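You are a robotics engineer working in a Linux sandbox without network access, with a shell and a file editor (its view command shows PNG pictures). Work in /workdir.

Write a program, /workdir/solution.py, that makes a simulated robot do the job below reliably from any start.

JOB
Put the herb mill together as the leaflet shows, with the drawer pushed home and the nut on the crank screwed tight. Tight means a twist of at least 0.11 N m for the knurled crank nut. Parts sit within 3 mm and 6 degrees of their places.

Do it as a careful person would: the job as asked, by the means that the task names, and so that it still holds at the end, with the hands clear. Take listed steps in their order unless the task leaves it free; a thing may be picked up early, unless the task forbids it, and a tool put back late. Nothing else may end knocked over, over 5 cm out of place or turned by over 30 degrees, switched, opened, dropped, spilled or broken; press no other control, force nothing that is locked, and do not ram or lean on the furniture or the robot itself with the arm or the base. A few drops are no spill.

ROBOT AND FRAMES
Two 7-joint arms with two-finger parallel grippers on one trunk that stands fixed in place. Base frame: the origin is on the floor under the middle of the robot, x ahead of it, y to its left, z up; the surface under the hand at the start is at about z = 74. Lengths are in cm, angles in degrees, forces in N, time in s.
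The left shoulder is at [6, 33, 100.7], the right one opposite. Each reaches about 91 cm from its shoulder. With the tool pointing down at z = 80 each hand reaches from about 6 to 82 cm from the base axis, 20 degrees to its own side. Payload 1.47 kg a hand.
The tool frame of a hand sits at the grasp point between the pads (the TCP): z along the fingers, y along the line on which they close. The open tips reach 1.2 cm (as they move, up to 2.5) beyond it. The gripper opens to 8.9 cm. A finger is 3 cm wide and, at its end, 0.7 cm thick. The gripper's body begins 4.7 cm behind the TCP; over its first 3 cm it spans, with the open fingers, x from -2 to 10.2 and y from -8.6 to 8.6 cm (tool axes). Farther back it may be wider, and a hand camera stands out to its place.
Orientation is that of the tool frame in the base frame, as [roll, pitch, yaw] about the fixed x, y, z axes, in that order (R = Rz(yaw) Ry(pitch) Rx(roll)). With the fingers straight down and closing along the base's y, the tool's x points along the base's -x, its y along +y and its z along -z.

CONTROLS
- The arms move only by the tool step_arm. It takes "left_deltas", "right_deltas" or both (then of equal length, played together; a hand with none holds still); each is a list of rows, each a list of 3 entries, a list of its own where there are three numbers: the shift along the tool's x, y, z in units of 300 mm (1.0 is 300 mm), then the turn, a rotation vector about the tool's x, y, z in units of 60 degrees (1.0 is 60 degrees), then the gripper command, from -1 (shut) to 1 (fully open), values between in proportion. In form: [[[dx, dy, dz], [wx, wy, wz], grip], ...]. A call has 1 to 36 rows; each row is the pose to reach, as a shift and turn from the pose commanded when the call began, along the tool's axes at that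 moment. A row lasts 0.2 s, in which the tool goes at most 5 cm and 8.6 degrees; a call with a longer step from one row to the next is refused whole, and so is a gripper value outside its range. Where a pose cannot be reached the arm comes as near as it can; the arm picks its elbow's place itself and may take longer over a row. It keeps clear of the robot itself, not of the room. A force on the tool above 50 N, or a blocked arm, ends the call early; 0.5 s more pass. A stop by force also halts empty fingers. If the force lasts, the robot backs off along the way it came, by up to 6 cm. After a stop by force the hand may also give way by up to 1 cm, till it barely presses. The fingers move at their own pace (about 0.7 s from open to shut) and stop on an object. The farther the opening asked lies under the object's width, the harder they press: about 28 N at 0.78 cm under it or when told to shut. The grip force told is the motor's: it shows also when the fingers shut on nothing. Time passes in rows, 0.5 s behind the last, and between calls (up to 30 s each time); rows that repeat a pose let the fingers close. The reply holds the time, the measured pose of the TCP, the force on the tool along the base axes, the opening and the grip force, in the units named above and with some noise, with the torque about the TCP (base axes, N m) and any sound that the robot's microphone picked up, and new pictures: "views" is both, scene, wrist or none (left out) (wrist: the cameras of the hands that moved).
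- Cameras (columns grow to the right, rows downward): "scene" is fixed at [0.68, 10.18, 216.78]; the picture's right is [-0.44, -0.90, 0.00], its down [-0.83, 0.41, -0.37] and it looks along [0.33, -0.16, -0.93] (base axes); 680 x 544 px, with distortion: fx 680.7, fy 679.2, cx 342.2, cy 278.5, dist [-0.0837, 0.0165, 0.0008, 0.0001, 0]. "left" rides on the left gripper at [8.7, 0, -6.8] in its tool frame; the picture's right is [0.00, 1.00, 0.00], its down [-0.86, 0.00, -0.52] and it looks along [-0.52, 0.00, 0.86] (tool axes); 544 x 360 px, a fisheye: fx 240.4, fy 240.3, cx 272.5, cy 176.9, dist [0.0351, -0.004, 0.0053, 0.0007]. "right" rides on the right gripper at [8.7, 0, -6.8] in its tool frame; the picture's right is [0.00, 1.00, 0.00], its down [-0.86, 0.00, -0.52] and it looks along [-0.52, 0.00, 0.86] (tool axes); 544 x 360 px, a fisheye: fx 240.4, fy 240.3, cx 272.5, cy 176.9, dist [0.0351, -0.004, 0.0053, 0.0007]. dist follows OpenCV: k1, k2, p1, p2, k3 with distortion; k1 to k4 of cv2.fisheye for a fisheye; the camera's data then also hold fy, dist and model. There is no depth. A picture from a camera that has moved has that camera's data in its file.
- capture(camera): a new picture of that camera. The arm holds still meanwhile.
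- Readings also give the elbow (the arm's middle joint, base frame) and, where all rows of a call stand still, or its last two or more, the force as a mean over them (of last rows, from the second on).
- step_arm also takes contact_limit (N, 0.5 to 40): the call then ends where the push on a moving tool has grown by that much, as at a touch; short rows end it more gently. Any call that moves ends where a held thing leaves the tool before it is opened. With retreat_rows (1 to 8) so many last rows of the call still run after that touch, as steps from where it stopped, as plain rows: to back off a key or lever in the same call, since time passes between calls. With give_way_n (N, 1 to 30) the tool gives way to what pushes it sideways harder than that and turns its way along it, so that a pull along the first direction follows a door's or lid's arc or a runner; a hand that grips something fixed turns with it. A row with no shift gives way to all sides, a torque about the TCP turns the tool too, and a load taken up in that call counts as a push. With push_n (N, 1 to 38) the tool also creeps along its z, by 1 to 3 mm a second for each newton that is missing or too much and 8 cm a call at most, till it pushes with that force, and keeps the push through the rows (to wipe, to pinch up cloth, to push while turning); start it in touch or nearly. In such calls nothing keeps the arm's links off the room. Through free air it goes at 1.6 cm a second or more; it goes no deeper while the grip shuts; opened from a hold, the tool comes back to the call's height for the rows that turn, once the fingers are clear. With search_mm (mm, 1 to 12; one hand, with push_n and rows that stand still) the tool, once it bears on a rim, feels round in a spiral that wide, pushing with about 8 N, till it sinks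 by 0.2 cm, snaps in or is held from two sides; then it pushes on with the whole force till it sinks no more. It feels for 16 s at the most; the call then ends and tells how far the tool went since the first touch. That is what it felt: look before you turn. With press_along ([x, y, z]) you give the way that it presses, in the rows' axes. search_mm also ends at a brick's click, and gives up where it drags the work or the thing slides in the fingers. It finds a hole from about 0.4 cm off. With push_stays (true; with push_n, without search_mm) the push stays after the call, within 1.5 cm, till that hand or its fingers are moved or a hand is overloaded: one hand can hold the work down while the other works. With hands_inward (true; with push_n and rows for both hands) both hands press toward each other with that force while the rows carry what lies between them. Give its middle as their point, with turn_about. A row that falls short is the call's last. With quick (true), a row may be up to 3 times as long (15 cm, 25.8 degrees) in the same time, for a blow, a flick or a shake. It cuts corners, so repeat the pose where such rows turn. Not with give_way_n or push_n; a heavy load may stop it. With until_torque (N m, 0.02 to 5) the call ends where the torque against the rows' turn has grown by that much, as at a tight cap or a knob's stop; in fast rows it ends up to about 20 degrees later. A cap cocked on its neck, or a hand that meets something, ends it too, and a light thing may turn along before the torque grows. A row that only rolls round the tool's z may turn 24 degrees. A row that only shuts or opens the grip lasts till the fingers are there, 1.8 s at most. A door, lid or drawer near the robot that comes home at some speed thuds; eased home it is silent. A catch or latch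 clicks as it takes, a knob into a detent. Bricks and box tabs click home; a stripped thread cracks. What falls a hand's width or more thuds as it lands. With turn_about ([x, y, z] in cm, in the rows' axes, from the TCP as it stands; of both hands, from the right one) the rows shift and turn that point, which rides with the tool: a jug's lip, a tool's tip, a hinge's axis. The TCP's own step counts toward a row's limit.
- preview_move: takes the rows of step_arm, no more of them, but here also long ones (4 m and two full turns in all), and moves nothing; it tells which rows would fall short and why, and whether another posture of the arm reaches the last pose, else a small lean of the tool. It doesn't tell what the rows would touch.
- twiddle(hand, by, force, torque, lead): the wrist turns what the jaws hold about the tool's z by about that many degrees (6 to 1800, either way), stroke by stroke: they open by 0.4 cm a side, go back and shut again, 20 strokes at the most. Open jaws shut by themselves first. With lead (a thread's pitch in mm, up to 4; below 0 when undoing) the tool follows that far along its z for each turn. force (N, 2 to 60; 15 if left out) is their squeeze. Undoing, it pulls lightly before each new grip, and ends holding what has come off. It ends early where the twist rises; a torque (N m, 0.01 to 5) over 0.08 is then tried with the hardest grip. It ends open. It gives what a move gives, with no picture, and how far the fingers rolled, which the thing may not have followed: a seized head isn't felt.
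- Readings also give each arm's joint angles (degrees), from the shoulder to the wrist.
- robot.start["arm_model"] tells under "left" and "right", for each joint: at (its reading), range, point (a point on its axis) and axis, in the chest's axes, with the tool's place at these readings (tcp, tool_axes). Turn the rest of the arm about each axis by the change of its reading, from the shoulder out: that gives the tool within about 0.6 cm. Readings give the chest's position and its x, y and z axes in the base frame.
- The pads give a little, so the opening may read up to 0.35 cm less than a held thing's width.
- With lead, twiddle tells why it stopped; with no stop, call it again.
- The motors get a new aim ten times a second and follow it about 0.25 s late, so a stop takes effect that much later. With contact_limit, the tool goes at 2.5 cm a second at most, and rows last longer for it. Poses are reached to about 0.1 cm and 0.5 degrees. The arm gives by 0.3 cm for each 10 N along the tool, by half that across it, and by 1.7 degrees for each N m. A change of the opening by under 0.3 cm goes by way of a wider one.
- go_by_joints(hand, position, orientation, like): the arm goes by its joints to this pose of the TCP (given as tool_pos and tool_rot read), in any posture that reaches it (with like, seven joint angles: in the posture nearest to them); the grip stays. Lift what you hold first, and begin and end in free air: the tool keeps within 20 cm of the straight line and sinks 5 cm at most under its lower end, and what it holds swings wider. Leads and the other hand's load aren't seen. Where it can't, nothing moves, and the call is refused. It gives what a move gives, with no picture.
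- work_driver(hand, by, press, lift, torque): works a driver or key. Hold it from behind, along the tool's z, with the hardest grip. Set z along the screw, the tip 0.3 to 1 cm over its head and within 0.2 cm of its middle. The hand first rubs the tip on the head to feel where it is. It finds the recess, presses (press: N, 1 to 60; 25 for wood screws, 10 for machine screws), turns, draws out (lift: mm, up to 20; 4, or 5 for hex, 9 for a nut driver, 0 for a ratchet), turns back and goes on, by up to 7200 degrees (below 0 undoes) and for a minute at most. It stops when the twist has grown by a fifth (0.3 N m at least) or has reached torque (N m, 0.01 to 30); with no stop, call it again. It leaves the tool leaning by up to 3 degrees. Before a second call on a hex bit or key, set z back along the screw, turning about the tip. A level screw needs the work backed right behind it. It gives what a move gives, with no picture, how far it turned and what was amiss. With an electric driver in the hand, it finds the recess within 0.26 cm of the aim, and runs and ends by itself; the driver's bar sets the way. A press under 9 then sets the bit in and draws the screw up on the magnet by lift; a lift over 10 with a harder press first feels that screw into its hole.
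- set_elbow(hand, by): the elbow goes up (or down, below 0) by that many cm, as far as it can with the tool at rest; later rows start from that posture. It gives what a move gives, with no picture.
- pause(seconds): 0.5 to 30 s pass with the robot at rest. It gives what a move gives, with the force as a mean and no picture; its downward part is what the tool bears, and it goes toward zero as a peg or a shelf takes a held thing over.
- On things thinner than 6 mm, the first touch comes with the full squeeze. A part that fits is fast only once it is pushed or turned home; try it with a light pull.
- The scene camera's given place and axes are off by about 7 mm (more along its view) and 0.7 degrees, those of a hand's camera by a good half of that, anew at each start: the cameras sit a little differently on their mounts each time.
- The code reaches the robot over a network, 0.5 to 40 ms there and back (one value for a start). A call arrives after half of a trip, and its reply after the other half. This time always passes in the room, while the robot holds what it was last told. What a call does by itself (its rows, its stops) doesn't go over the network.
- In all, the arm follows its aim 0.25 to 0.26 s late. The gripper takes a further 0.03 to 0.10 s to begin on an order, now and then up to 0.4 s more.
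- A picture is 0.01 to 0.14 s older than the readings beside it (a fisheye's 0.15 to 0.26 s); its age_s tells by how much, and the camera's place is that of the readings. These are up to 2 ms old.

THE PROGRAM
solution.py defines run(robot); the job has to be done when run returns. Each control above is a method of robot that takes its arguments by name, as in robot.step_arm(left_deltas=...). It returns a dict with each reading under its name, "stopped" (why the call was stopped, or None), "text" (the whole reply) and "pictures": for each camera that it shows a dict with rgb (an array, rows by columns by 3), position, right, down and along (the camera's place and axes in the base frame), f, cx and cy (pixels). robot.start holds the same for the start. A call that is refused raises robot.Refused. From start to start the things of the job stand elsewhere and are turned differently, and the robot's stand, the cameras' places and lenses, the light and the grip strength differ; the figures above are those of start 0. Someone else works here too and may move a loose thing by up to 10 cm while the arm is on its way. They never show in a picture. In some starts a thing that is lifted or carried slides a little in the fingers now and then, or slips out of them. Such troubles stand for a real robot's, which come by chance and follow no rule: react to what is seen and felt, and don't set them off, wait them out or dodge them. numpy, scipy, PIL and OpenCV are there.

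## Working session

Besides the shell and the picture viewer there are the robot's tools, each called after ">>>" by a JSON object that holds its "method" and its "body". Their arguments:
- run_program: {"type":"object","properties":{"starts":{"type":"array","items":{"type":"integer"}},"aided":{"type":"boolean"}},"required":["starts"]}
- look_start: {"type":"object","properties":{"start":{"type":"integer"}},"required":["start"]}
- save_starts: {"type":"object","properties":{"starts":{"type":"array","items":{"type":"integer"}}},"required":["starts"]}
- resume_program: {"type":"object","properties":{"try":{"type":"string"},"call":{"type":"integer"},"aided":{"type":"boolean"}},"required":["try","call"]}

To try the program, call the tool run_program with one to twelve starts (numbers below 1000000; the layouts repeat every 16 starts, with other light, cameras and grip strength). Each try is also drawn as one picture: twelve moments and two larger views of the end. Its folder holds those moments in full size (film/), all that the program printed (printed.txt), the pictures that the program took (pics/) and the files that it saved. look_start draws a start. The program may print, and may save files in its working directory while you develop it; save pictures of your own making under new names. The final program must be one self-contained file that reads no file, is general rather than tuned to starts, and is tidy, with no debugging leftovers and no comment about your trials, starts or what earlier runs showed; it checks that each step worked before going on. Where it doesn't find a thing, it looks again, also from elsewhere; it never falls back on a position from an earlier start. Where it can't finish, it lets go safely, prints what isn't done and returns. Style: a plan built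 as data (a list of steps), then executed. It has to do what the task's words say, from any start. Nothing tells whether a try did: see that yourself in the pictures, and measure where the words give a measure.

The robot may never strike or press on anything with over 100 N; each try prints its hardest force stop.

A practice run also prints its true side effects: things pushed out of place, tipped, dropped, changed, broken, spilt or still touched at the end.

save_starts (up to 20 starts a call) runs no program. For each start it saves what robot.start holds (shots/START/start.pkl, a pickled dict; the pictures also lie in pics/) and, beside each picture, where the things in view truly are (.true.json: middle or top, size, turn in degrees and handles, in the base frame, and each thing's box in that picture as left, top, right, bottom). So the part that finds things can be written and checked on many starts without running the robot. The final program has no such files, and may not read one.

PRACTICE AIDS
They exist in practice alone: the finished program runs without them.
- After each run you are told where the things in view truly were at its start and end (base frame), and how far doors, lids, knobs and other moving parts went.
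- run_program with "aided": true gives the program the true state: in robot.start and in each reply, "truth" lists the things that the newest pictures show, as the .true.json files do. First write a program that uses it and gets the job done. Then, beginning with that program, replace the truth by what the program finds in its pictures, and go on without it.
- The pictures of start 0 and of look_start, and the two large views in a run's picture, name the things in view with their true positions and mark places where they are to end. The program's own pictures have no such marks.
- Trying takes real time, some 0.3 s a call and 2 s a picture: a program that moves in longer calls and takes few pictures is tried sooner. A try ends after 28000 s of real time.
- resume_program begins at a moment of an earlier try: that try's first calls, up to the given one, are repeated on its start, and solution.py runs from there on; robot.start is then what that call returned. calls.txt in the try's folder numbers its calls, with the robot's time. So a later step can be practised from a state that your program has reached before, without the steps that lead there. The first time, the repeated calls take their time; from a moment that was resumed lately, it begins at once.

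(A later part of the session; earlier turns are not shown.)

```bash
        scene, arms = self.scene, self.arms
        self.fetch(NUT, lambda: seats_of(NUT, scene.pose(BODY)))
        grasp = self.held
        grasp.goal = grasp.goal @ turn(z=self.stroke_start(origin(grasp.goal)) - yaw_of(grasp.goal @ grasp.tool))
        entry = self.over_spindle(self.present()) @ shift(z=THREAD_START)
        self.insert(entry, 0.9, np.array([0, 0, -1]), tolerance=0.2)
        for _ in range(2):
            arms.move("right", arms.aim["right"] @ turn(z=STROKE / 2), push_n=3)
        down = arms.aim["right"]
        caught = arms.nudge("right", 0.45 * UP, step=0.1, contact_limit=2)
        self.check_hold()
        if not caught:
            arms.nudge("right", 2 * UP)
            raise Setback("the nut has not caught the thread")
        arms.move("right", down)
        scene.seat(NUT, standing(*origin(down @ inverse(grasp.tool))[:2], z=entry[2, 3] - PITCH * STROKE / 360))
        self.release()

    def find_crank(self):
        """Looks down on the mill and measures where the crank points and where the nut is."""
        scene = self.scene
        view = self.look("right", origin(scene.pose(CRANK)), 19, scene.mill())
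        hub = origin(scene.pose(CRANK))
        starts = [shift(*hub) @ turn(z=yaw) @ turn(y=tilt_of(scene.pose(CRANK))) for yaw in range(0, 360, 10)]
        rough = max(starts, key=lambda pose: scene.measure(CRANK, [view], pose, (0, 0, 0, 0, 3, 5), (6, 3), pose)[1])
        pose, support = scene.measure(CRANK, [view], rough, (0.2, 0.2, 0.05, 1, 5, 5), (6, 4, 3, 2), rough)
        if support < 0.4:
            raise Setback("the crank is not to be seen on the mill")
        scene.seat(CRANK, pose)
        pose, support = scene.measure(NUT, [view], scene.pose(NUT), (0.2, 0.2, 0.05, 0, 0, 0))
        if support < 0.4:
            raise Setback("the nut is not to be seen on the spindle")
        scene.seat(NUT, pose)

    def reach_for_nut(self):
        nut, grip = origin(self.scene.pose(NUT)), PARTS[NUT].grips[0]
        tool = shift(*nut + (grip.heights[0] + tip(grip.width)) * UP) @ pointing(self.stroke_start(nut))
        self.travel({"right": shift(z=HOVER) @ tool}, grip.opening)
        if self.arms.move("right", tool, step=0.5, contact_limit=4):
            self.arms.nudge("right", HOVER * UP)
            raise Setback("the fingers met something on their way to the nut")
        self.arms.home_in("right", tool)
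        return tool

    def stroke(self, tool, angle, sink, **options):
        """Takes the nut afresh at the start of the wrist's range and turns it clockwise."""
        arms, grip = self.arms, PARTS[NUT].grips[0]
        if angle_between(arms.aim["right"][:3, 0], tool[:3, 0]) > 2:
            arms.set_grip("right", grip.width + 0.9)
            arms.move("right", tool, swing=22)
        arms.set_grip("right", 0)
        if abs(arms.width("right") - grip.width) > 0.35:
            raise Setback("the fingers missed the nut")
        return arms.move("right", shift(z=-sink) @ tool @ turn(z=angle), **options)

    def leave_nut(self):
        self.arms.set_grip("right", PARTS[NUT].grips[0].opening)
        self.arms.nudge("right", (HOVER + 2) * UP)

    def tighten_nut(self):
        """The left hand holds a finger in the way of the crank's knob while the right one screws."""
        scene, arms = self.scene, self.arms
        self.find_crank()
        axis, crank = origin(scene.pose(BODY)), yaw_of(scene.pose(CRANK))
        side = next(angle for angle in BLOCKER_BEARINGS if abs(wrap(crank - angle)) > 29)
        blocker = shift(*axis + 5.5 * towards(side) + 19.6 * UP) @ pointing(side, leaning(70, side + 180)) @ shift(z=-tip(0))
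        outside = shift(*12 * towards(side) + 2 * UP) @ blocker
        self.park("right")
        self.travel({"left": outside}, 0.0)
        try:
            if arms.move("left", blocker, step=1, contact_limit=4):
                raise Setback("the left hand met something on its way to the crank")
            tool = self.reach_for_nut()
            try:
                self.run_nut_down(tool)
            finally:
                self.leave_nut()
        finally:
            arms.nudge("left", 0.5 * towards(side - 90))
            arms.move("left", outside, step=1.5)

    def run_nut_down(self, tool):
        scene, arms = self.scene, self.arms
        seat_level = TABLE + PARTS[NUT].seat[2]
        for _ in range(22):
            sink = np.clip(scene.pose(NUT)[2, 3] - seat_level, 0, PITCH * STROKE / 360)
            stopped = self.stroke(tool, STROKE, sink, swing=22, until_torque=0.1)
            if stopped:
                break
            tool = shift(z=-sink) @ tool
            scene.seat(NUT, shift(z=-sink) @ scene.pose(NUT))
        for _ in range(3):
            stopped = arms.twiddle("right", by=720, force=15, torque=TIGHT, lead=10 * PITCH)
            if "torque asked" in str(stopped):
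                return
        raise Setback("the nut does not get tight")

    def turn_crank(self):
        """Turns the crank, by the nut and in the tightening sense, to where the leaflet shows it."""
        scene = self.scene
        for _ in range(5):
            self.find_crank()
            angle = wrap(yaw_of(scene.pose(CRANK)) - yaw_of(scene.pose(BODY)) - CRANK_END - 170) + 170
            if abs(angle) < 1.5:
                return
            tool = self.reach_for_nut()
            try:
                self.stroke(tool, min(angle, STROKE), 0, swing=8)
            finally:
                self.leave_nut()
        raise Setback("the crank does not point the right way")

    def inspect(self):
        """A last look at the finished mill."""
        scene = self.scene
        views = [self.look(hand, place(scene.pose(BODY), (0, 0, 14)), 24, scene.mill(), lean=lean)
                 for hand, lean in (("right", 5), ("left", 5))]
        for name in (HOPPER, COVER, CRANK, NUT):
            seat = seats_of(name, scene.pose(BODY))[0]
            pose, support = scene.measure(name, views, seat, (0.3, 0.3, 0.3, 3, 3, 5), pivot=seat)
            if support < 0.35 or norm(origin(pose) - origin(seat)) > 0.45:
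                raise Setback(f"the {name} is not in its place")

    def clear_hands(self):
        for hand in HANDS:
            self.park(hand)

    # setbacks

    def recover(self):
        """Puts down what a hand still holds and looks at the whole table again."""
        if self.held:
            grasp, scene = self.held, self.scene
            scene.poses[grasp.name] = self.arms.pose(grasp.hand) @ inverse(grasp.tool)
            spots = self.spots(grasp.name, scene.pose(BODY), self.runway())[grasp.hand]
            scene.forget(grasp.name)
            heights = scene.heights(0.75)
            for _, goal in sorted(spots, key=lambda spot: spot[0] + abs(twist(grasp.hand, spot[1] @ grasp.tool)) / 25):
                if can_deliver(grasp.hand, grasp.grip, grasp.tool, approach_of(grasp.name, goal, False), heights):
                    grasp.goal = goal
                    self.put_down()
                    break
            else:
                self.let_go()
        self.survey()

    def let_go(self):
        """Lowers whatever is still held until it rests on something, and opens the hand."""
        if self.held:
            hand = self.held.hand
            self.arms.nudge(hand, -30 * UP, step=0.5, contact_limit=3)
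            self.release()


# ----------------------------------------------------------------------------------------- plan

@dataclass(frozen=True)
class Step:
    task: str
    skill: object
    arguments: tuple = ()


PLAN = [
    Step("find the body and the parts", Job.survey),
    Step("slide the drawer into the body", Job.slide_drawer_in),
    Step("push the drawer home", Job.push_drawer_home),
    Step("seat the ring burr in the notches", Job.mount, (RING,)),
    Step("set the spindle through the ring", Job.mount, (SPINDLE,)),
    Step("put the hopper on", Job.mount, (HOPPER,)),
    Step("put the cover on", Job.mount, (COVER,)),
    Step("put the crank on the square", Job.mount, (CRANK,)),
    Step("start the nut on its thread", Job.start_nut),
    Step("screw the nut tight", Job.tighten_nut),
    Step("turn the crank to the side", Job.turn_crank),
    Step("check the finished mill", Job.inspect),
    Step("take the hands away", Job.clear_hands),
]
ATTEMPTS = 6


def attempt(job, step):
    """Does one step, looking again and repeating it after a setback. Returns whether it worked."""
    for count in range(ATTEMPTS):
        try:
            if count and step.skill is not Job.survey:
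                job.recover()
            step.skill(job, *step.arguments)
            return True
        except (Setback, job.robot.Refused) as setback:
            print(f"{step.task}: {setback}")
    return False


def run(robot):
    job = Job(robot)
    for index, step in enumerate(PLAN):
        if not attempt(job, step):
            print("Not done: " + "; ".join(left.task for left in PLAN[index:-1]))
            with suppress(Setback, robot.Refused):
                job.let_go()
                job.clear_hands()
            return
    print("The herb mill is put together.")
EOF
python3 - <<'EOF'
def sub(f,a,b,n=1):
    s=open(f).read(); assert s.count(a)>=1,(f,a); open(f,'w').write(s.replace(a,b))
sub('/workdir/src/1_core.py',"from dataclasses import dataclass, field\n","from contextlib import suppress\nfrom dataclasses import dataclass\n")
sub('/workdir/src/5_scene.py','''    def lay_flat(self''','''    def in_plain_sight(self, name, view):
        """Whether a thing is near, seen from well above and not behind another."""
        points, eye = place(self.pose(name), SHAPES[name].points[::5]), origin(view.eye)
        sight = eye - points.mean(axis=0)
        seen = view.shows(points)
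        for shape, at in self.things([name]):
            seen &= ~shape.hides(place(inverse(at), points), place(inverse(at), eye))
        return seen.mean() > 0.7 and norm(sight) < 40 and sight[2] > 0.65 * norm(sight)

    def lay_flat(self''')
EOF
```

```text
(no output)
```

```bash
cd /workdir && ls && wc -l src/*.py dev/*.py && cat src/1_core.py src/2_shapes.py src/2b_parts.py
```

```text
dev
pics
runs
shots
solution.py
src
start0
   104 src/1_core.py
   119 src/2_shapes.py
    95 src/2b_parts.py
   219 src/3_vision.py
   132 src/4_arms.py
   204 src/5_scene.py
   216 src/6_planning.py
   625 src/7_job.py
    57 dev/base0.py
   106 dev/base1.py
    43 dev/col1.py
    33 dev/exp1.py
    27 dev/exp2.py
    21 dev/exp3.py
    31 dev/exp4.py
    53 dev/exp5.py
    88 dev/exp6.py
    71 dev/exp7.py
   106 dev/exp8.py
   122 dev/fit0.py
    35 dev/geo.py
    32 dev/harness.py
    14 dev/kin.py
    15 dev/lay.py
    19 dev/m1.py
    21 dev/m2.py
    23 dev/m3.py
    22 dev/m4.py
     8 dev/m5.py
    45 dev/m6.py
    15 dev/m7.py
     9 dev/mont.py
    37 dev/off.py
    12 dev/t1.py
    18 dev/t2.py
    20 dev/t3.py
    22 dev/t4.py
    41 dev/t5.py
    23 dev/t6.py
    16 dev/t7.py
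    19 dev/t8.py
  2938 total
"""Puts the herb mill together with two arms and their hand cameras.

Lengths are in cm, angles in degrees and forces in N. A pose is a 4 x 4 matrix in the base frame.
The job is the list PLAN at the end of this file; run() executes it step by step.
"""
from contextlib import suppress
from dataclasses import dataclass
from functools import lru_cache
from itertools import product

import cv2
import numpy as np

TABLE = 74.0
HANDS = ("left", "right")
SIDE = {"left": 1, "right": -1}
OTHER = {"left": "right", "right": "left"}
UP = np.array([0.0, 0.0, 1.0])


class Setback(Exception):
    """A step did not work out. The plan looks at the table again and repeats the step."""


# ---------------------------------------------------------------------------------------- poses

def shift(x=0.0, y=0.0, z=0.0):
    pose = np.eye(4)
    pose[:3, 3] = x, y, z
    return pose


def turn(x=0.0, y=0.0, z=0.0):
    """The pose that turns by a rotation vector."""
    pose = np.eye(4)
    pose[:3, :3] = cv2.Rodrigues(np.radians(np.array([x, y, z], float)))[0]
    return pose


def turn_of(pose):
    return np.degrees(cv2.Rodrigues(np.ascontiguousarray(pose[:3, :3]))[0].ravel())


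def inverse(pose):
    back = np.eye(4)
    back[:3, :3] = pose[:3, :3].T
    back[:3, 3] = -pose[:3, 3] @ pose[:3, :3]
    return back


def place(pose, points):
    return np.asarray(points, float) @ pose[:3, :3].T + pose[:3, 3]


def origin(pose):
    return pose[:3, 3]


def norm(vectors):
    return np.linalg.norm(vectors, axis=-1)


def wrap(angle, period=360):
    return (angle + period / 2) % period - period / 2


def heading(vector):
    return np.degrees(np.arctan2(vector[1], vector[0]))


def towards(angle):
    return np.array([np.cos(np.radians(angle)), np.sin(np.radians(angle)), 0.0])


def angle_between(a, b):
    return np.degrees(np.arccos(np.clip(a @ b, -1, 1)))


def standing(x, y, yaw=0.0, z=TABLE):
    return shift(x, y, z) @ turn(z=yaw)


def yaw_of(pose):
    return heading(pose[:3, 0])


def tilt_of(pose):
    return angle_between(pose[:3, 2], UP)


def pointing(yaw=0.0, lean=(0.0, 0.0, 0.0)):
    """A tool that points down with its camera towards yaw, then leans by a level rotation vector."""
    return turn(*lean) @ turn(z=yaw) @ turn(x=180)


def leaning(angle, bearing):
    """The lean that swings the fingers of such a tool towards a bearing."""
    return angle * towards(bearing - 90)


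def yaw_and_lean(tool):
    axis = np.cross(-UP, tool[:3, 2])
    lean = axis / max(norm(axis), 1e-9) * angle_between(tool[:3, 2], -UP)
    return yaw_of(turn(*-lean) @ tool), lean


# --------------------------------------------------------------------------------------- shapes

EDGE_SPACING = 0.3


def spread(length, least=3):
    """Evenly spaced fractions of a line or circle."""
    count = max(least, int(length / EDGE_SPACING))
    return (np.arange(count) + 0.5) / count


class Box:
    """A block given by its ranges along x, y and z; a single number stands for plus and minus that."""

    def __init__(self, x, y, z):
        self.low, self.high = np.array([(-v, v) if np.isscalar(v) else v for v in (x, y, z)], float).T

    def holds(self, points, margin=0.0):
        return np.all((points > self.low - margin) & (points < self.high + margin), axis=-1)

    def corners(self):
        return np.array(list(product(*zip(self.low, self.high))))

    def creases(self):
        for axis, a, b in product(range(3), (self.low, self.high), (self.low, self.high)):
            length = (self.high - self.low)[axis]
            points = np.zeros((len(spread(length)), 3))
            points[:, axis] = self.low[axis] + length * spread(length)
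            points[:, axis - 1], points[:, axis - 2] = a[axis - 1], b[axis - 2]
            yield points, np.tile(np.eye(3)[axis], (len(points), 1))

    def outlines(self, eye):
        return ()


class Lathe:
    """A turned solid given by (radius, height) pairs, with an optional bore and a slot along x."""

    def __init__(self, outer, bore=(), pose=np.eye(4), slot=0.0):
        self.outer, self.bore = np.array(outer, float), np.array(bore, float).reshape(-1, 2)
        self.pose, self.back, self.slot = pose, inverse(pose), slot

    def holds(self, points, margin=0.0):
        x, y, z = np.moveaxis(place(self.back, points), -1, 0)
        radius = np.hypot(x, y)
        inside = (z > self.outer[0, 1] - margin) & (z < self.outer[-1, 1] + margin)
        inside &= radius < np.interp(z, self.outer[:, 1], self.outer[:, 0]) + margin
        if len(self.bore):
            inside &= radius > np.interp(z, self.bore[:, 1], self.bore[:, 0]) - margin
        return inside & (np.abs(y) >= self.slot - margin) if self.slot else inside

    def creases(self):
        for radius, z in np.vstack([self.outer, self.bore]):
            a = 2 * np.pi * spread(2 * np.pi * radius, least=16)
            points = np.c_[radius * np.cos(a), radius * np.sin(a), np.full_like(a, z)]
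            along = np.c_[-np.sin(a), np.cos(a), 0 * a]
            kept = np.abs(points[:, 1]) >= self.slot
            yield place(self.pose, points[kept]), along[kept] @ self.pose[:3, :3].T

    def outlines(self, eye):
        """The lines at which the round sides turn away from an eye."""
        eye = place(self.back, eye)
        for (r0, z0), (r1, z1) in zip(self.outer, self.outer[1:]):
            if z1 - z0 < 0.3 or self.slot:
                continue
            cosine = (r0 + (r1 - r0) / (z1 - z0) * (eye[2] - z0)) / max(norm(eye[:2]), 1e-6)
            for side in (1, -1) if abs(cosine) < 1 else ():
                out = towards(heading(eye) + side * np.degrees(np.arccos(cosine)))
                a, b = place(self.pose, [r0 * out + z0 * UP, r1 * out + z1 * UP])
                t = spread(z1 - z0)[:, None]
                yield a + t * (b - a), np.tile((b - a) / norm(b - a), (len(t), 1))


class Shape:
    """A union of solids with the edges that a camera can see on it."""
    RAY = np.r_[0.12:5:0.14, 5:16:0.45]

    def __init__(self, *solids):
        self.solids = solids
        points, along = (np.vstack(column) for column in zip(*(e for s in solids for e in s.creases())))
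        across = np.cross(along, [0.53, 0.31, 0.79])
        across /= norm(across)[:, None]
        a = np.arange(16)[:, None, None] * np.pi / 8
        ring = points + 0.07 * (np.cos(a) * across + np.sin(a) * np.cross(along, across))
        filled = self.holds(ring).sum(axis=0)
        sharp = (filled > 1) & (filled < 15) & (np.abs(filled - 8) > 1)
        self.points, self.along = points[sharp], along[sharp]
        self.low, self.high = points.min(axis=0), points.max(axis=0)
        self.middle = (self.low + self.high) / 2

    def holds(self, points, margin=0.0):
        return np.any([solid.holds(points, margin) for solid in self.solids], axis=0)

    def edges(self, eye):
        lines = [(self.points, self.along)] + [e for solid in self.solids for e in solid.outlines(eye)]
        return tuple(np.vstack(column) for column in zip(*lines))

    def hides(self, points, eye):
        """Which of the points this shape covers from an eye, all in the shape's own frame."""
        way = (eye - points) / norm(eye - points)[:, None]
        with np.errstate(divide="ignore", invalid="ignore"):
            walls = (np.array([self.low, self.high])[:, None] - points) / way
        enter, leave = np.maximum(walls.min(axis=0).max(axis=1), 0), walls.max(axis=0).min(axis=1)
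        hidden = enter < np.minimum(leave, norm(eye - points))
        steps = self.RAY[self.RAY < norm(self.high - self.low)]
        rays = points[hidden, None] + way[hidden, None] * (enter[hidden, None] + steps)[..., None]
        hidden[hidden] = self.holds(rays, -0.03).any(axis=1)
        return hidden

    @lru_cache(maxsize=None)
    def skin(self, spacing):
        """Points all over the surface."""
        axes = [np.linspace(a + 0.01, b - 0.01, int((b - a) / spacing) + 2) for a, b in zip(self.low, self.high)]
        grid = np.stack(np.meshgrid(*axes, indexing="ij"), axis=-1)
        full = np.pad(self.holds(grid, 0.04), 1)
        buried = np.all([np.roll(full, by, axis) for by in (1, -1) for axis in range(3)], axis=0)
        return grid[(full & ~buried)[1:-1, 1:-1, 1:-1]]


# ---------------------------------------------------------------------------- the mill and the hand

BODY, DRAWER, RING, SPINDLE = "body", "drawer", "ring burr", "spindle"
HOPPER, COVER, CRANK, NUT = "hopper", "cover", "crank", "nut"

COLLAR = Lathe([(2.78, 9), (2.78, 9.7)], [(2.35, 9), (2.35, 9.7)], slot=0.5)
LUGS = Box((2.2, 2.85), 0.35, (0, 0.58)), Box((-2.85, -2.2), 0.35, (0, 0.58))

# Each origin is at the foot. The body's mouth and the drawer's knob face -y, the crank's arm is along x.
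SHAPES = {
    BODY: Shape(Box(6.58, 6.58, (0, 1.1)), Box(5.18, 5.18, (1.1, 7)), Box(5.45, 5.45, (7, 9)), COLLAR),
    DRAWER: Shape(Box(3.6, (-3.66, -2.91), (0, 4.4)), Box(2.42, (-2.91, 5.55), (0, 0.37)),
                  Box((2.42, 2.8), (-2.91, 6.1), (0, 3.88)), Box((-2.8, -2.42), (-2.91, 6.1), (0, 3.88)),
                  Box(2.42, (5.55, 6.1), (0, 3.88)),
                  Lathe([(0.48, 3.66), (0.48, 4.72), (0.98, 4.73), (0.98, 6.07)], pose=shift(z=2.15) @ turn(x=90))),
    RING: Shape(Lathe([(2.25, 0), (2.25, 2.2)], [(1.58, 0), (1.77, 2.2)]), *LUGS),
    SPINDLE: Shape(Lathe([(0.48, 0), (0.48, 2)]), Lathe([(1.45, 2), (1.45, 2.2), (0.7, 4.1)]),
                   Lathe([(0.58, 4.1), (0.58, 10.74)]), Box(0.41, 0.41, (10.74, 11.67)),
                   Lathe([(0.38, 11.67), (0.38, 12.85), (0.3, 12.96)])),
    HOPPER: Shape(Lathe([(2.67, 0), (2.67, 1.45), (3, 2.6), (3, 5.6)],
                        [(2.42, 0), (2.42, 0.9), (1.85, 0.91), (1.85, 1.04), (2.38, 1.39), (2.75, 2.6), (2.75, 5.6)])),
    COVER: Shape(Lathe([(2.6, 0), (2.6, 0.57), (3, 0.58), (3, 1.08), (1.31, 1.09), (1.31, 2.44)],
                       [(0.61, 0), (0.61, 2.44)])),
    CRANK: Shape(Box(1.08, (0.48, 1.08), (0, 0.9)), Box(1.08, (-1.08, -0.48), (0, 0.9)),
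                 Box((0.48, 1.08), 0.48, (0, 0.9)), Box((-1.08, -0.48), 0.48, (0, 0.9)), Box((1.08, 8), 0.72, (0, 0.3)),
                 Lathe([(1, 0.3), (1.2, 1), (1.2, 3.3), (0.8, 3.8)], pose=shift(x=7.35))),
    NUT: Shape(Lathe([(1, 0), (1, 0.49), (1.4, 0.5), (1.4, 1.47), (1.22, 1.79)])),
}
STAND = Shape(Lathe([(2.6, -0.2), (2.6, 2)]))
BOARD_FLOOR, BOARD_RIM, STAND_FLOOR, TALLEST_PART = 0.8, 1.1, 1.0, 14.0
BOARD = Shape(Box(13.5, 10, (0, BOARD_RIM)))

# The small features that tell how a thing is turned, and the turns to try.
DETAILS = {BODY: (Shape(COLLAR), (0, 90)), RING: (Shape(*LUGS), range(0, 180, 6))}


@dataclass(frozen=True)
class Grip:
    """A way to take a part: where in its own frame the finger tips go, and with which yaws."""
    spot: tuple
    heights: tuple
    width: float
    opening: float
    yaws: tuple = tuple(range(0, 360, 15))


@dataclass(frozen=True)
class Part:
    """How a part goes into the mill, in the body's frame. It is fitted in the first of its grips."""
    seat: tuple
    lead_in: float
    yaws: tuple
    grips: tuple
    lean: float = 0
    twists: tuple = ()
    way: tuple = (0, 0, -1)
    nose: tuple = (0, 0, 0)


ROUND, SQUARELY = tuple(range(0, 360, 45)), (0, 90, 180, 270)
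PARTS = {
    DRAWER: Part((0, -2.29, 2.2), 9.3, (0,), (Grip((0, -1.2), (1.5, 2.2), 5.6, 8, (90, 270)),
                                              Grip((0, 5.83), (1.8,), 0.55, 3, (0, 180))),
                 way=(0, 1, 0), nose=(0, 6.1, 0)),
    RING: Part((0, 0, 9), 1.0, (0, 180), (Grip((0, 0), (0.9, 1.3), 4.5, 7),), twists=(3, -3, 7, -7)),
    SPINDLE: Part((0, 0, 7), 2.6, SQUARELY, (Grip((0, 0), (8.5,), 1.2, 4),), lean=60),
    HOPPER: Part((0, 0, 10.2), 1.3, ROUND, (Grip((0, 0), (3.2, 3.9), 6, 8.4),)),
    COVER: Part((0, 0, 15.2), 5.1, ROUND, (Grip((0, 0), (1.3, 1.6, 1.85), 2.6, 5),)),
    CRANK: Part((0, 0, 17.75), 2.5, SQUARELY, (Grip((0, 0), (0.15, 0.4), 2.2, 4.7, (0, 180)),
                                               Grip((7.35, 0), (1.5,), 2.4, 5)), twists=(12, -12, 25, -25, 40)),
    NUT: Part((0, 0, 18.68), 1.7, ROUND, (Grip((0, 0), (0.55, 0.8), 2.8, 5),)),
}

FULL_OPENING = 8.9


def tip(width):
    """How far the finger tips reach beyond the TCP at an opening."""
    return float(np.interp(width, [0.35, 1.46, 3, 4.5, 6, 7.46, 8.9], [2.48, 2.54, 2.5, 2.35, 2.1, 1.74, 1.24]))


def finger_blocks(width):
    """Both fingers with their linkage, in the tool frame."""
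    half, end = width / 2, tip(width)
    sizes = [(1.5, 0.8, (end - 3.3, end)), (1.6, 2.0, (end - 4.8, end - 3.3)), (1.7, 4.2, (-4.7, end - 4.8))]
    return [Box(x, sorted((side * half, side * (half + thick))), z) for x, thick, z in sizes for side in (1, -1)]


@lru_cache(maxsize=None)
def hand_cloud(width):
    """Points all over the fingers, the gripper's body and the wrist, in the tool frame."""
    body = Box((-2, 10.2), 8.6, (-7.7, -4.7)), Box((-4.5, 11), 8.6, (-12, -7.7)), Box(5, 5, (-24, -12))
    return np.vstack([Shape(box).skin(0.6) for box in finger_blocks(width)] + [Shape(box).skin(1.1) for box in body])
```

```bash
cd /workdir && cat src/3_vision.py src/4_arms.py
```

```text
# --------------------------------------------------------------------------------------- vision

MOUNT = np.array([[0, -0.8558, -0.5173, 8.68], [1, 0, 0, 0], [0, -0.5173, 0.8558, -6.76], [0, 0, 0, 1]])
IMAGE_CIRCLE, LAST_ROW = 262, 322


class View:
    """A picture from a hand camera. mounts holds the cameras' poses on the tools, as calibrated."""

    def __init__(self, picture, hand, tool, width, mounts):
        self.lens, self.hand, self.tool, self.width, self.mounts = picture, hand, tool, width, mounts
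        self.image = cv2.GaussianBlur(picture["rgb"].astype(np.float32), (0, 0), 0.6)
        rows, columns = np.indices(self.image.shape[:2])
        self.framed = (np.hypot(columns - picture["cx"], rows - picture["cy"]) < IMAGE_CIRCLE)
        self.framed &= (rows > 4) & (rows < LAST_ROW)
        self.framed[:, [0, -1]] = False
        self.fingers = [place(tool, block.corners()) for block in finger_blocks(width)]

    @property
    def eye(self):
        return self.tool @ self.mounts[self.hand]

    def project(self, points):
        x, y, z = np.moveaxis(place(inverse(self.eye), points), -1, 0)
        radius = np.maximum(np.hypot(x, y), 1e-9)
        off_axis = np.minimum(np.arctan2(radius, z), 1.5)
        scale = off_axis * np.polyval([*self.lens["dist"][::-1], 1], off_axis ** 2) / radius
        return np.stack([self.lens["f"] * scale * x + self.lens["cx"],
                         self.lens["fy"] * scale * y + self.lens["cy"]], axis=-1)

    def covered_by(self, clouds):
        """The pixels taken up by convex things, each given as points."""
        mask = np.zeros(self.framed.shape, np.uint8)
        for points in clouds:
            hull = cv2.convexHull(self.project(points).round().astype(np.int32))
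            cv2.fillConvexPoly(mask, hull, 1)
            cv2.polylines(mask, [hull], True, 1, 5)
        return mask > 0

    def shows(self, points):
        """Which points lie in the picture and are not behind the fingers."""
        height, width = self.framed.shape
        columns, rows = np.clip(self.project(points).round().astype(int), 0, [width - 1, height - 1]).T
        beside = np.abs(place(inverse(self.tool), points)[:, 1]) > self.width / 2 - 0.05
        return self.framed[rows, columns] & ~(beside & self.covered_by(self.fingers)[rows, columns])

    def colours(self, pixels):
        pixels = pixels.astype(np.float32)
        return cv2.remap(self.image, pixels[..., 0], pixels[..., 1], cv2.INTER_CUBIC)

    def seek_edges(self, pixels, normals, reach):
        """Looks across each expected edge for a real one: how far off it is and how clear, 0 to 1."""
        steps = np.arange(-reach - 1, reach + 1.01, 0.5)
        line = pixels[:, None] + normals[:, None] * steps[:, None]
        along = normals[:, None, ::-1] * [1, -1]
        profile = sum(self.colours(line + k * along) for k in (-1, 0, 1)) / 3
        slope = norm(profile[:, 2:] - profile[:, :-2]) / (profile.mean(axis=(1, 2))[:, None] + 25)
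        before, middle, after = slope[:, :-2], slope[:, 1:-1], slope[:, 2:]
        steps = steps[2:-2]
        merit = np.minimum(middle, 0.25) ** 0.7 * np.exp(-0.5 * (steps / (0.6 * reach)) ** 2)
        merit *= (middle > before) & (middle >= after)
        best = np.arange(len(pixels)), merit.argmax(axis=1)
        bend = np.minimum(before[best] - 2 * middle[best] + after[best], -1e-6)
        clarity = np.clip((middle[best] - 0.03) / 0.1, 0, 1) * (merit[best] > 0)
        return (steps[best[1]] + 0.25 * (before[best] - after[best]) / bend) * (clarity > 0), clarity

    def match(self, shape, pose, reach, covers=()):
        """The shape's visible edge points, with how each one's picture moves across its edge."""
        eye = origin(self.eye)
        local, along = shape.edges(place(inverse(pose), eye))
        points, along = place(pose, local), along @ pose[:3, :3].T
        seen = self.shows(points)
        for other, at in [(shape, pose), *covers]:
            seen[seen] = ~other.hides(place(inverse(at), points[seen]), place(inverse(at), eye))
        points, along = points[seen], along[seen]
        pixels = self.project(points)
        moves = np.stack([self.project(points + 0.01 * axis) - pixels for axis in np.eye(3)], axis=1) / 0.01
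        tangents = np.einsum("ni,nij->nj", along, moves)
        kept = norm(tangents) > 0.3 * self.lens["f"] / norm(points - eye)
        if not kept.any():
            return np.zeros((0, 3)), np.zeros((0, 3)), np.zeros(0), np.zeros(0)
        normals = tangents[kept, ::-1] * [-1, 1] / norm(tangents[kept])[:, None]
        gradients = np.einsum("nij,nj->ni", moves[kept], normals)
        return (points[kept], gradients, *self.seek_edges(pixels[kept], normals, reach))


def nudged(pose, change):
    return pose @ shift(*change[:3]) @ turn(*change[3:])


def fit(views, shape, pose, slack, reaches=(5, 3, 2, 2), covers=(), pivot=None, mount_slack=None):
    """Moves a shape until its edges lie on those in the views.

    slack is the doubt about the pose: three shifts and three turns about the pivot. With mount_slack
    the cameras' mounts are corrected too. Returns the pose and the share of its edges that were found.
    """
    def effect(points, gradients, frame):
        turning = np.radians(np.cross(points - origin(frame), gradients))
        return np.c_[gradients @ frame[:3, :3], turning @ frame[:3, :3]]

    pivot = shift(*origin(pose)) if pivot is None else pivot
    offset, mounts = inverse(pivot) @ pose, views[0].mounts
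    first_mounts = dict(mounts)
    doubts = np.r_[slack, mount_slack, mount_slack] if mount_slack else np.array(slack)
    stiffness, state, support = 0.3 / np.maximum(doubts, 1e-4) ** 2, np.zeros(len(doubts)), 0.0
    for reach in reaches:
        rows, gaps, clarities = [], [], []
        for view in views:
            points, gradients, gap, clarity = view.match(shape, pose, reach, covers)
            row = effect(points, gradients, nudged(pivot, state[:6]))
            if mount_slack:
                row = np.hstack([row] + [-effect(points, gradients, view.eye) * (view.hand == h) for h in HANDS])
            rows.append(row), gaps.append(gap), clarities.append(clarity)
        rows, gaps, clarities = np.vstack(rows), np.concatenate(gaps), np.concatenate(clarities)
        if len(gaps) < 6:
            return pose, 0.0
        change = np.zeros(len(state))
        for _ in range(8):
            weights = clarities ** 2 / (1 + ((gaps - rows @ change) / (0.2 * reach)) ** 2)
            change = np.linalg.solve(rows.T @ (rows * weights[:, None]) + np.diag(stiffness),
                                     rows.T @ (weights * gaps) - stiffness * state)
        state += change
        pose = nudged(pivot, state[:6]) @ offset
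        if mount_slack:
            mounts.update({h: nudged(first_mounts[h], c) for h, c in zip(HANDS, state[6:].reshape(2, 6))})
        support = np.mean(clarities * np.exp(-0.5 * ((gaps - rows @ change) / 0.8) ** 2))
    return pose, support


CELL, CORNER, GRID = 0.25, np.array([16.0, -72.0]), (352, 592)
CELLS = np.dstack([*(CORNER[:, None, None] + CELL * np.indices(GRID)), np.full(GRID, TABLE)])
LEVEL, DIRECTIONS, BORDER = 0.4, 8, 96


def cells_of(points):
    """Row and column in the maps of the table."""
    cells = np.round((np.asarray(points)[..., :2] - CORNER) / CELL).astype(int)
    return tuple(np.moveaxis(np.clip(cells, 0, np.array(GRID) - 1), -1, 0))


def disc(radius):
    size = 2 * int(round(radius / CELL)) + 1
    return cv2.getStructuringElement(cv2.MORPH_ELLIPSE, (size, size))


class Overview:
    """Several views laid over each other on level planes, in which things are sought by their edges."""

    def __init__(self, views, solid=()):
        self.views, self.levels, self.directed = views, {}, {}
        self.masks = [np.float32(view.framed & ~view.covered_by([*view.fingers, *solid])) for view in views]

    def flattened(self, z):
        """Each view's colours on the plane at a height, with a weight for how well it sees there."""
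        rows, columns = np.indices((GRID[0] // 8, GRID[1] // 8)) * 8 + 3.5
        points = np.stack([CORNER[0] + CELL * rows, CORNER[1] + CELL * columns, np.full_like(rows, z)], axis=-1)
        for view, mask in zip(self.views, self.masks):
            sight = origin(view.eye) - points
            coarse = np.dstack([view.project(points), (sight[..., 2] / norm(sight)) ** 3]).astype(np.float32)
            x, y, weight = cv2.split(cv2.resize(coarse, GRID[::-1]))
            yield (cv2.remap(view.image, x, y, cv2.INTER_LINEAR, borderMode=cv2.BORDER_REPLICATE),
                   weight * cv2.remap(mask, x, y, cv2.INTER_NEAREST))

    def edge_map(self, level, direction):
        """How clearly an edge runs in one direction on one level; edges across it count against it."""
        if level not in self.levels:
            total, weights = 0, 0.3
            for colours, weight in self.flattened(TABLE + level * LEVEL):
                light = np.log(colours + 25)
                dx, dy = (cv2.Sobel(light, cv2.CV_32F, *order, scale=1 / 8) for order in ((0, 1), (1, 0)))
                xx, xy, yy = (cv2.transform(a * b, np.ones((1, 3))) for a, b in ((dx, dx), (dx, dy), (dy, dy)))
                total = total + np.array([yy - xx, -2 * xy]) * weight / (xx + yy + 0.08 ** 2)
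                weights = weights + weight
            self.levels[level] = total / weights
        if (level, direction) not in self.directed:
            cosine, sine, _ = towards(360 * direction / DIRECTIONS).tolist()
            self.directed[level, direction] = np.pad(cosine * self.levels[level][0] + sine * self.levels[level][1], BORDER)
        return self.directed[level, direction]

    def outline_terms(self, shape, pose):
        """The maps and offsets that score a shape's level edges, as seen from above."""
        eye = place(inverse(pose), origin(pose) + 200 * UP)
        points, along = shape.edges(eye)
        kept = (np.abs(along @ pose[2, :3]) < 0.4) & ~shape.hides(points, eye)
        points, along = place(pose, points[kept]), along[kept] @ pose[:3, :3].T
        every = len(points) // 120 + 1
        return [(self.edge_map(round((point[2] - TABLE) / LEVEL), round(heading(way) * DIRECTIONS / 180) % DIRECTIONS),
                 point[:2]) for point, way in zip(points[::every], along[::every])]

    def search(self, poses, terms, allowed, count):
        """Slides each pose over the table and returns the best few places as (score, pose)."""
        best, which = np.full(GRID, -1, np.float32), np.zeros(GRID, int)
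        for index, pose in enumerate(poses):
            score, summands = np.zeros(GRID, np.float32), terms(pose)
            for chart, offset in summands:
                row, column = BORDER + np.round(offset / CELL).astype(int)
                score += chart[row:row + GRID[0], column:column + GRID[1]]
            score /= len(summands)
            which[score > best] = index
            np.maximum(best, score, out=best)
        best[~allowed] = -1
        peaks = np.argwhere((best == cv2.dilate(best, np.ones((13, 13)))) & (best > 0.05))
        peaks = sorted(map(tuple, peaks), key=lambda cell: -best[cell])[:count]
        return [(best[cell], shift(*CORNER + CELL * np.array(cell)) @ poses[which[cell]]) for cell in peaks]

    def search_shape(self, shape, poses, allowed, count):
        return self.search(poses, lambda pose: self.outline_terms(shape, pose), allowed, count)

    def foreign(self):
        """How much each spot differs in hue from the table top, from 0 to 1."""
        colours, weights = map(np.array, zip(*self.flattened(TABLE)))
        hues = (colours[..., 0] - colours[..., 2]) / (colours.sum(axis=-1) + 10)
        for hand in {view.hand for view in self.views}:
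            own = [view.hand == hand for view in self.views]
            hues[own] /= np.percentile(hues[own][weights[own] > 0.4], 75)
        differences = np.clip(3 * np.abs(hues - 1) - 1.2, 0, 1)
        return ((weights * differences).sum(axis=0) + 0.02) / (weights.sum(axis=0) + 0.02)


# ----------------------------------------------------------------------------------------- arms

SHOULDER = {"left": np.array([6.0, 33.0, 100.7]), "right": np.array([6.0, -33.0, 100.7])}
UPPER_ARM, FOREARM, FOREARM_CRANK, HAND_LENGTH, WRIST_OFFSET = 29.8, 35.1, 12.8, 24.7, 7.6
LEAST_STRETCH, MOST_STRETCH, LEAST_BEND, MOST_TWIST = 22, 62.8, 12, 125
REST = {hand: shift(33, 42 * SIDE[hand], 104) @ pointing() for hand in HANDS}
REST_JOINTS = [-18, -37, 0, 137, 0, 80, -18]
SHORT = "the arm does not reach that far"


def bearing(hand, point):
    return heading(point - SHOULDER[hand])


def nearest_hand(point):
    return min(HANDS, key=lambda hand: norm(point - SHOULDER[hand]))


def twist(hand, tool):
    """How far the camera is turned from the direction in which the arm stretches."""
    return wrap(yaw_and_lean(tool)[0] - bearing(hand, origin(tool)))


def wrist_of(hand, tool):
    """The line from the shoulder to the wrist."""
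    arm = origin(tool) - HAND_LENGTH * tool[:3, 2] - SHOULDER[hand]
    across = arm - (arm @ tool[:3, 2]) * tool[:3, 2]
    return arm - WRIST_OFFSET * across / norm(across)


def reachable(hand, tool, spare=0.0):
    """Whether the arm gets there with its elbow up and its wrist well bent, so that it keeps its posture."""
    wrist = wrist_of(hand, tool)
    stretch = norm(wrist)
    if not LEAST_STRETCH < stretch < MOST_STRETCH - spare:
        return False
    inner = np.arccos((stretch ** 2 + FOREARM ** 2 - UPPER_ARM ** 2) / (2 * stretch * FOREARM))
    slope = np.arcsin(wrist[2] / stretch) - inner - np.radians(FOREARM_CRANK)
    below = np.sin(slope) * towards(heading(wrist)) - np.cos(slope) * UP
    return angle_between(tool[:3, 2], below) < 90 - LEAST_BEND and abs(twist(hand, tool)) < MOST_TWIST


def between(start, goal, step, swing):
    """The poses along the shortest way from start to goal."""
    line, rotation = origin(goal) - origin(start), turn_of(inverse(start) @ goal)
    count = int(np.ceil(max(norm(line) / step, norm(rotation) / swing, 1)))
    return [shift(*t * line) @ start @ turn(*t * rotation) for t in np.arange(1, count + 1) / count]


def sweep(hand, start, goal, step, swing):
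    """The same, with the start, and with the wrist turning the way round that its range allows."""
    yaw_a, yaw_b = (twist(hand, tool) + bearing(hand, origin(tool)) for tool in (start, goal))
    lean_a, lean_b = (yaw_and_lean(tool)[1] for tool in (start, goal))
    line, tipping = origin(goal) - origin(start), norm(lean_b - lean_a)
    count = int(np.ceil(max(norm(line) / step, np.hypot(tipping, abs(yaw_b - yaw_a) + tipping / 3) / swing, 1)))
    return [shift(*origin(start) + t * line) @ pointing(yaw_a + t * (yaw_b - yaw_a), lean_a + t * (lean_b - lean_a))
            for t in np.linspace(0, 1, count + 1)]


class Arms:
    """Moves the two hands by absolute poses and keeps their latest readings."""

    def __init__(self, robot):
        self.robot = robot
        self.reading = robot.start
        self.aim = {hand: self.pose(hand) for hand in HANDS}
        self.grip = {hand: FULL_OPENING for hand in HANDS}

    def pose(self, hand):
        roll, pitch, yaw = self.reading[f"{hand}_tool_rot"]
        return shift(*self.reading[f"{hand}_tool_pos"]) @ turn(z=yaw) @ turn(y=pitch) @ turn(x=roll)

    def width(self, hand):
        return self.reading[f"{hand}_grip_width"]

    def play(self, paths, **options):
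        """Runs one list of poses for each hand given. Returns why it ended early, or None."""
        count = max(len(path) for path in paths.values())
        for first in range(0, count, 36):
            rows = {}
            for hand, path in paths.items():
                poses = [path[min(i, len(path) - 1)] for i in range(first, min(first + 36, count))]
                grip = float(np.clip(2 * self.grip[hand] / FULL_OPENING - 1, -1, 1))
                steps = [inverse(self.aim[hand]) @ pose for pose in poses]
                rows[f"{hand}_deltas"] = [[(origin(step) / 30).tolist(), (turn_of(step) / 60).tolist(), grip]
                                          for step in steps]
            self.reading = self.robot.step_arm(**rows, **options)
            ends = {hand: path[min(first + 36, len(path)) - 1] for hand, path in paths.items()}
            errors = [inverse(end) @ self.pose(hand) for hand, end in ends.items()]
            short = "out of reach" in self.reading["text"] and any(
                norm(origin(error)) > 0.5 or norm(turn_of(error)) > 2 for error in errors)
            stopped = self.reading["stopped"] or (SHORT if short else None)
            yielded = "push_n" in options or "give_way_n" in options
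            self.aim.update({hand: self.pose(hand) for hand in paths} if stopped or yielded else ends)
            if stopped:
                return stopped
        return None

    def move(self, hand, goal, step=3.0, swing=8.0, hold=0, **options):
        return self.play({hand: between(self.aim[hand], goal, step, swing) + hold * [goal]}, **options)

    def nudge(self, hand, by, **options):
        return self.move(hand, shift(*by) @ self.aim[hand], **options)

    def set_grip(self, hand, width):
        self.grip[hand] = width
        self.play({hand: [self.aim[hand]]})

    def home_in(self, hand, goal, lever=(0, 0, 0), loose=np.zeros(3)):
        """Repeats small moves until a point that rides with the tool is in place, except along loose."""
        for _ in range(4):
            self.move(hand, goal, step=1.5)
            error = place(self.pose(hand), lever) - place(goal, lever)
            error -= loose * (error @ loose)
            if norm(error) < 0.05:
                break
            self.aim[hand] = shift(*error * 0.6) @ self.aim[hand]

    def twiddle(self, hand, **options):
        self.reading = self.robot.twiddle(hand=hand, **options)
        self.aim[hand], self.grip[hand] = self.pose(hand), self.width(hand)
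        return self.reading["stopped"]

    def straighten(self, hand):
        """Brings the elbow of a resting arm back up if it has wandered to the side."""
        joints = self.reading[f"{hand}_joint angles"]
        if max(abs(joints[2]), abs(joints[4])) > 30:
            self.reading = self.robot.go_by_joints(hand=hand, position=origin(REST[hand]).tolist(),
                                                   orientation=[180, 0, 0], like=REST_JOINTS)
            self.aim[hand] = self.pose(hand)
```

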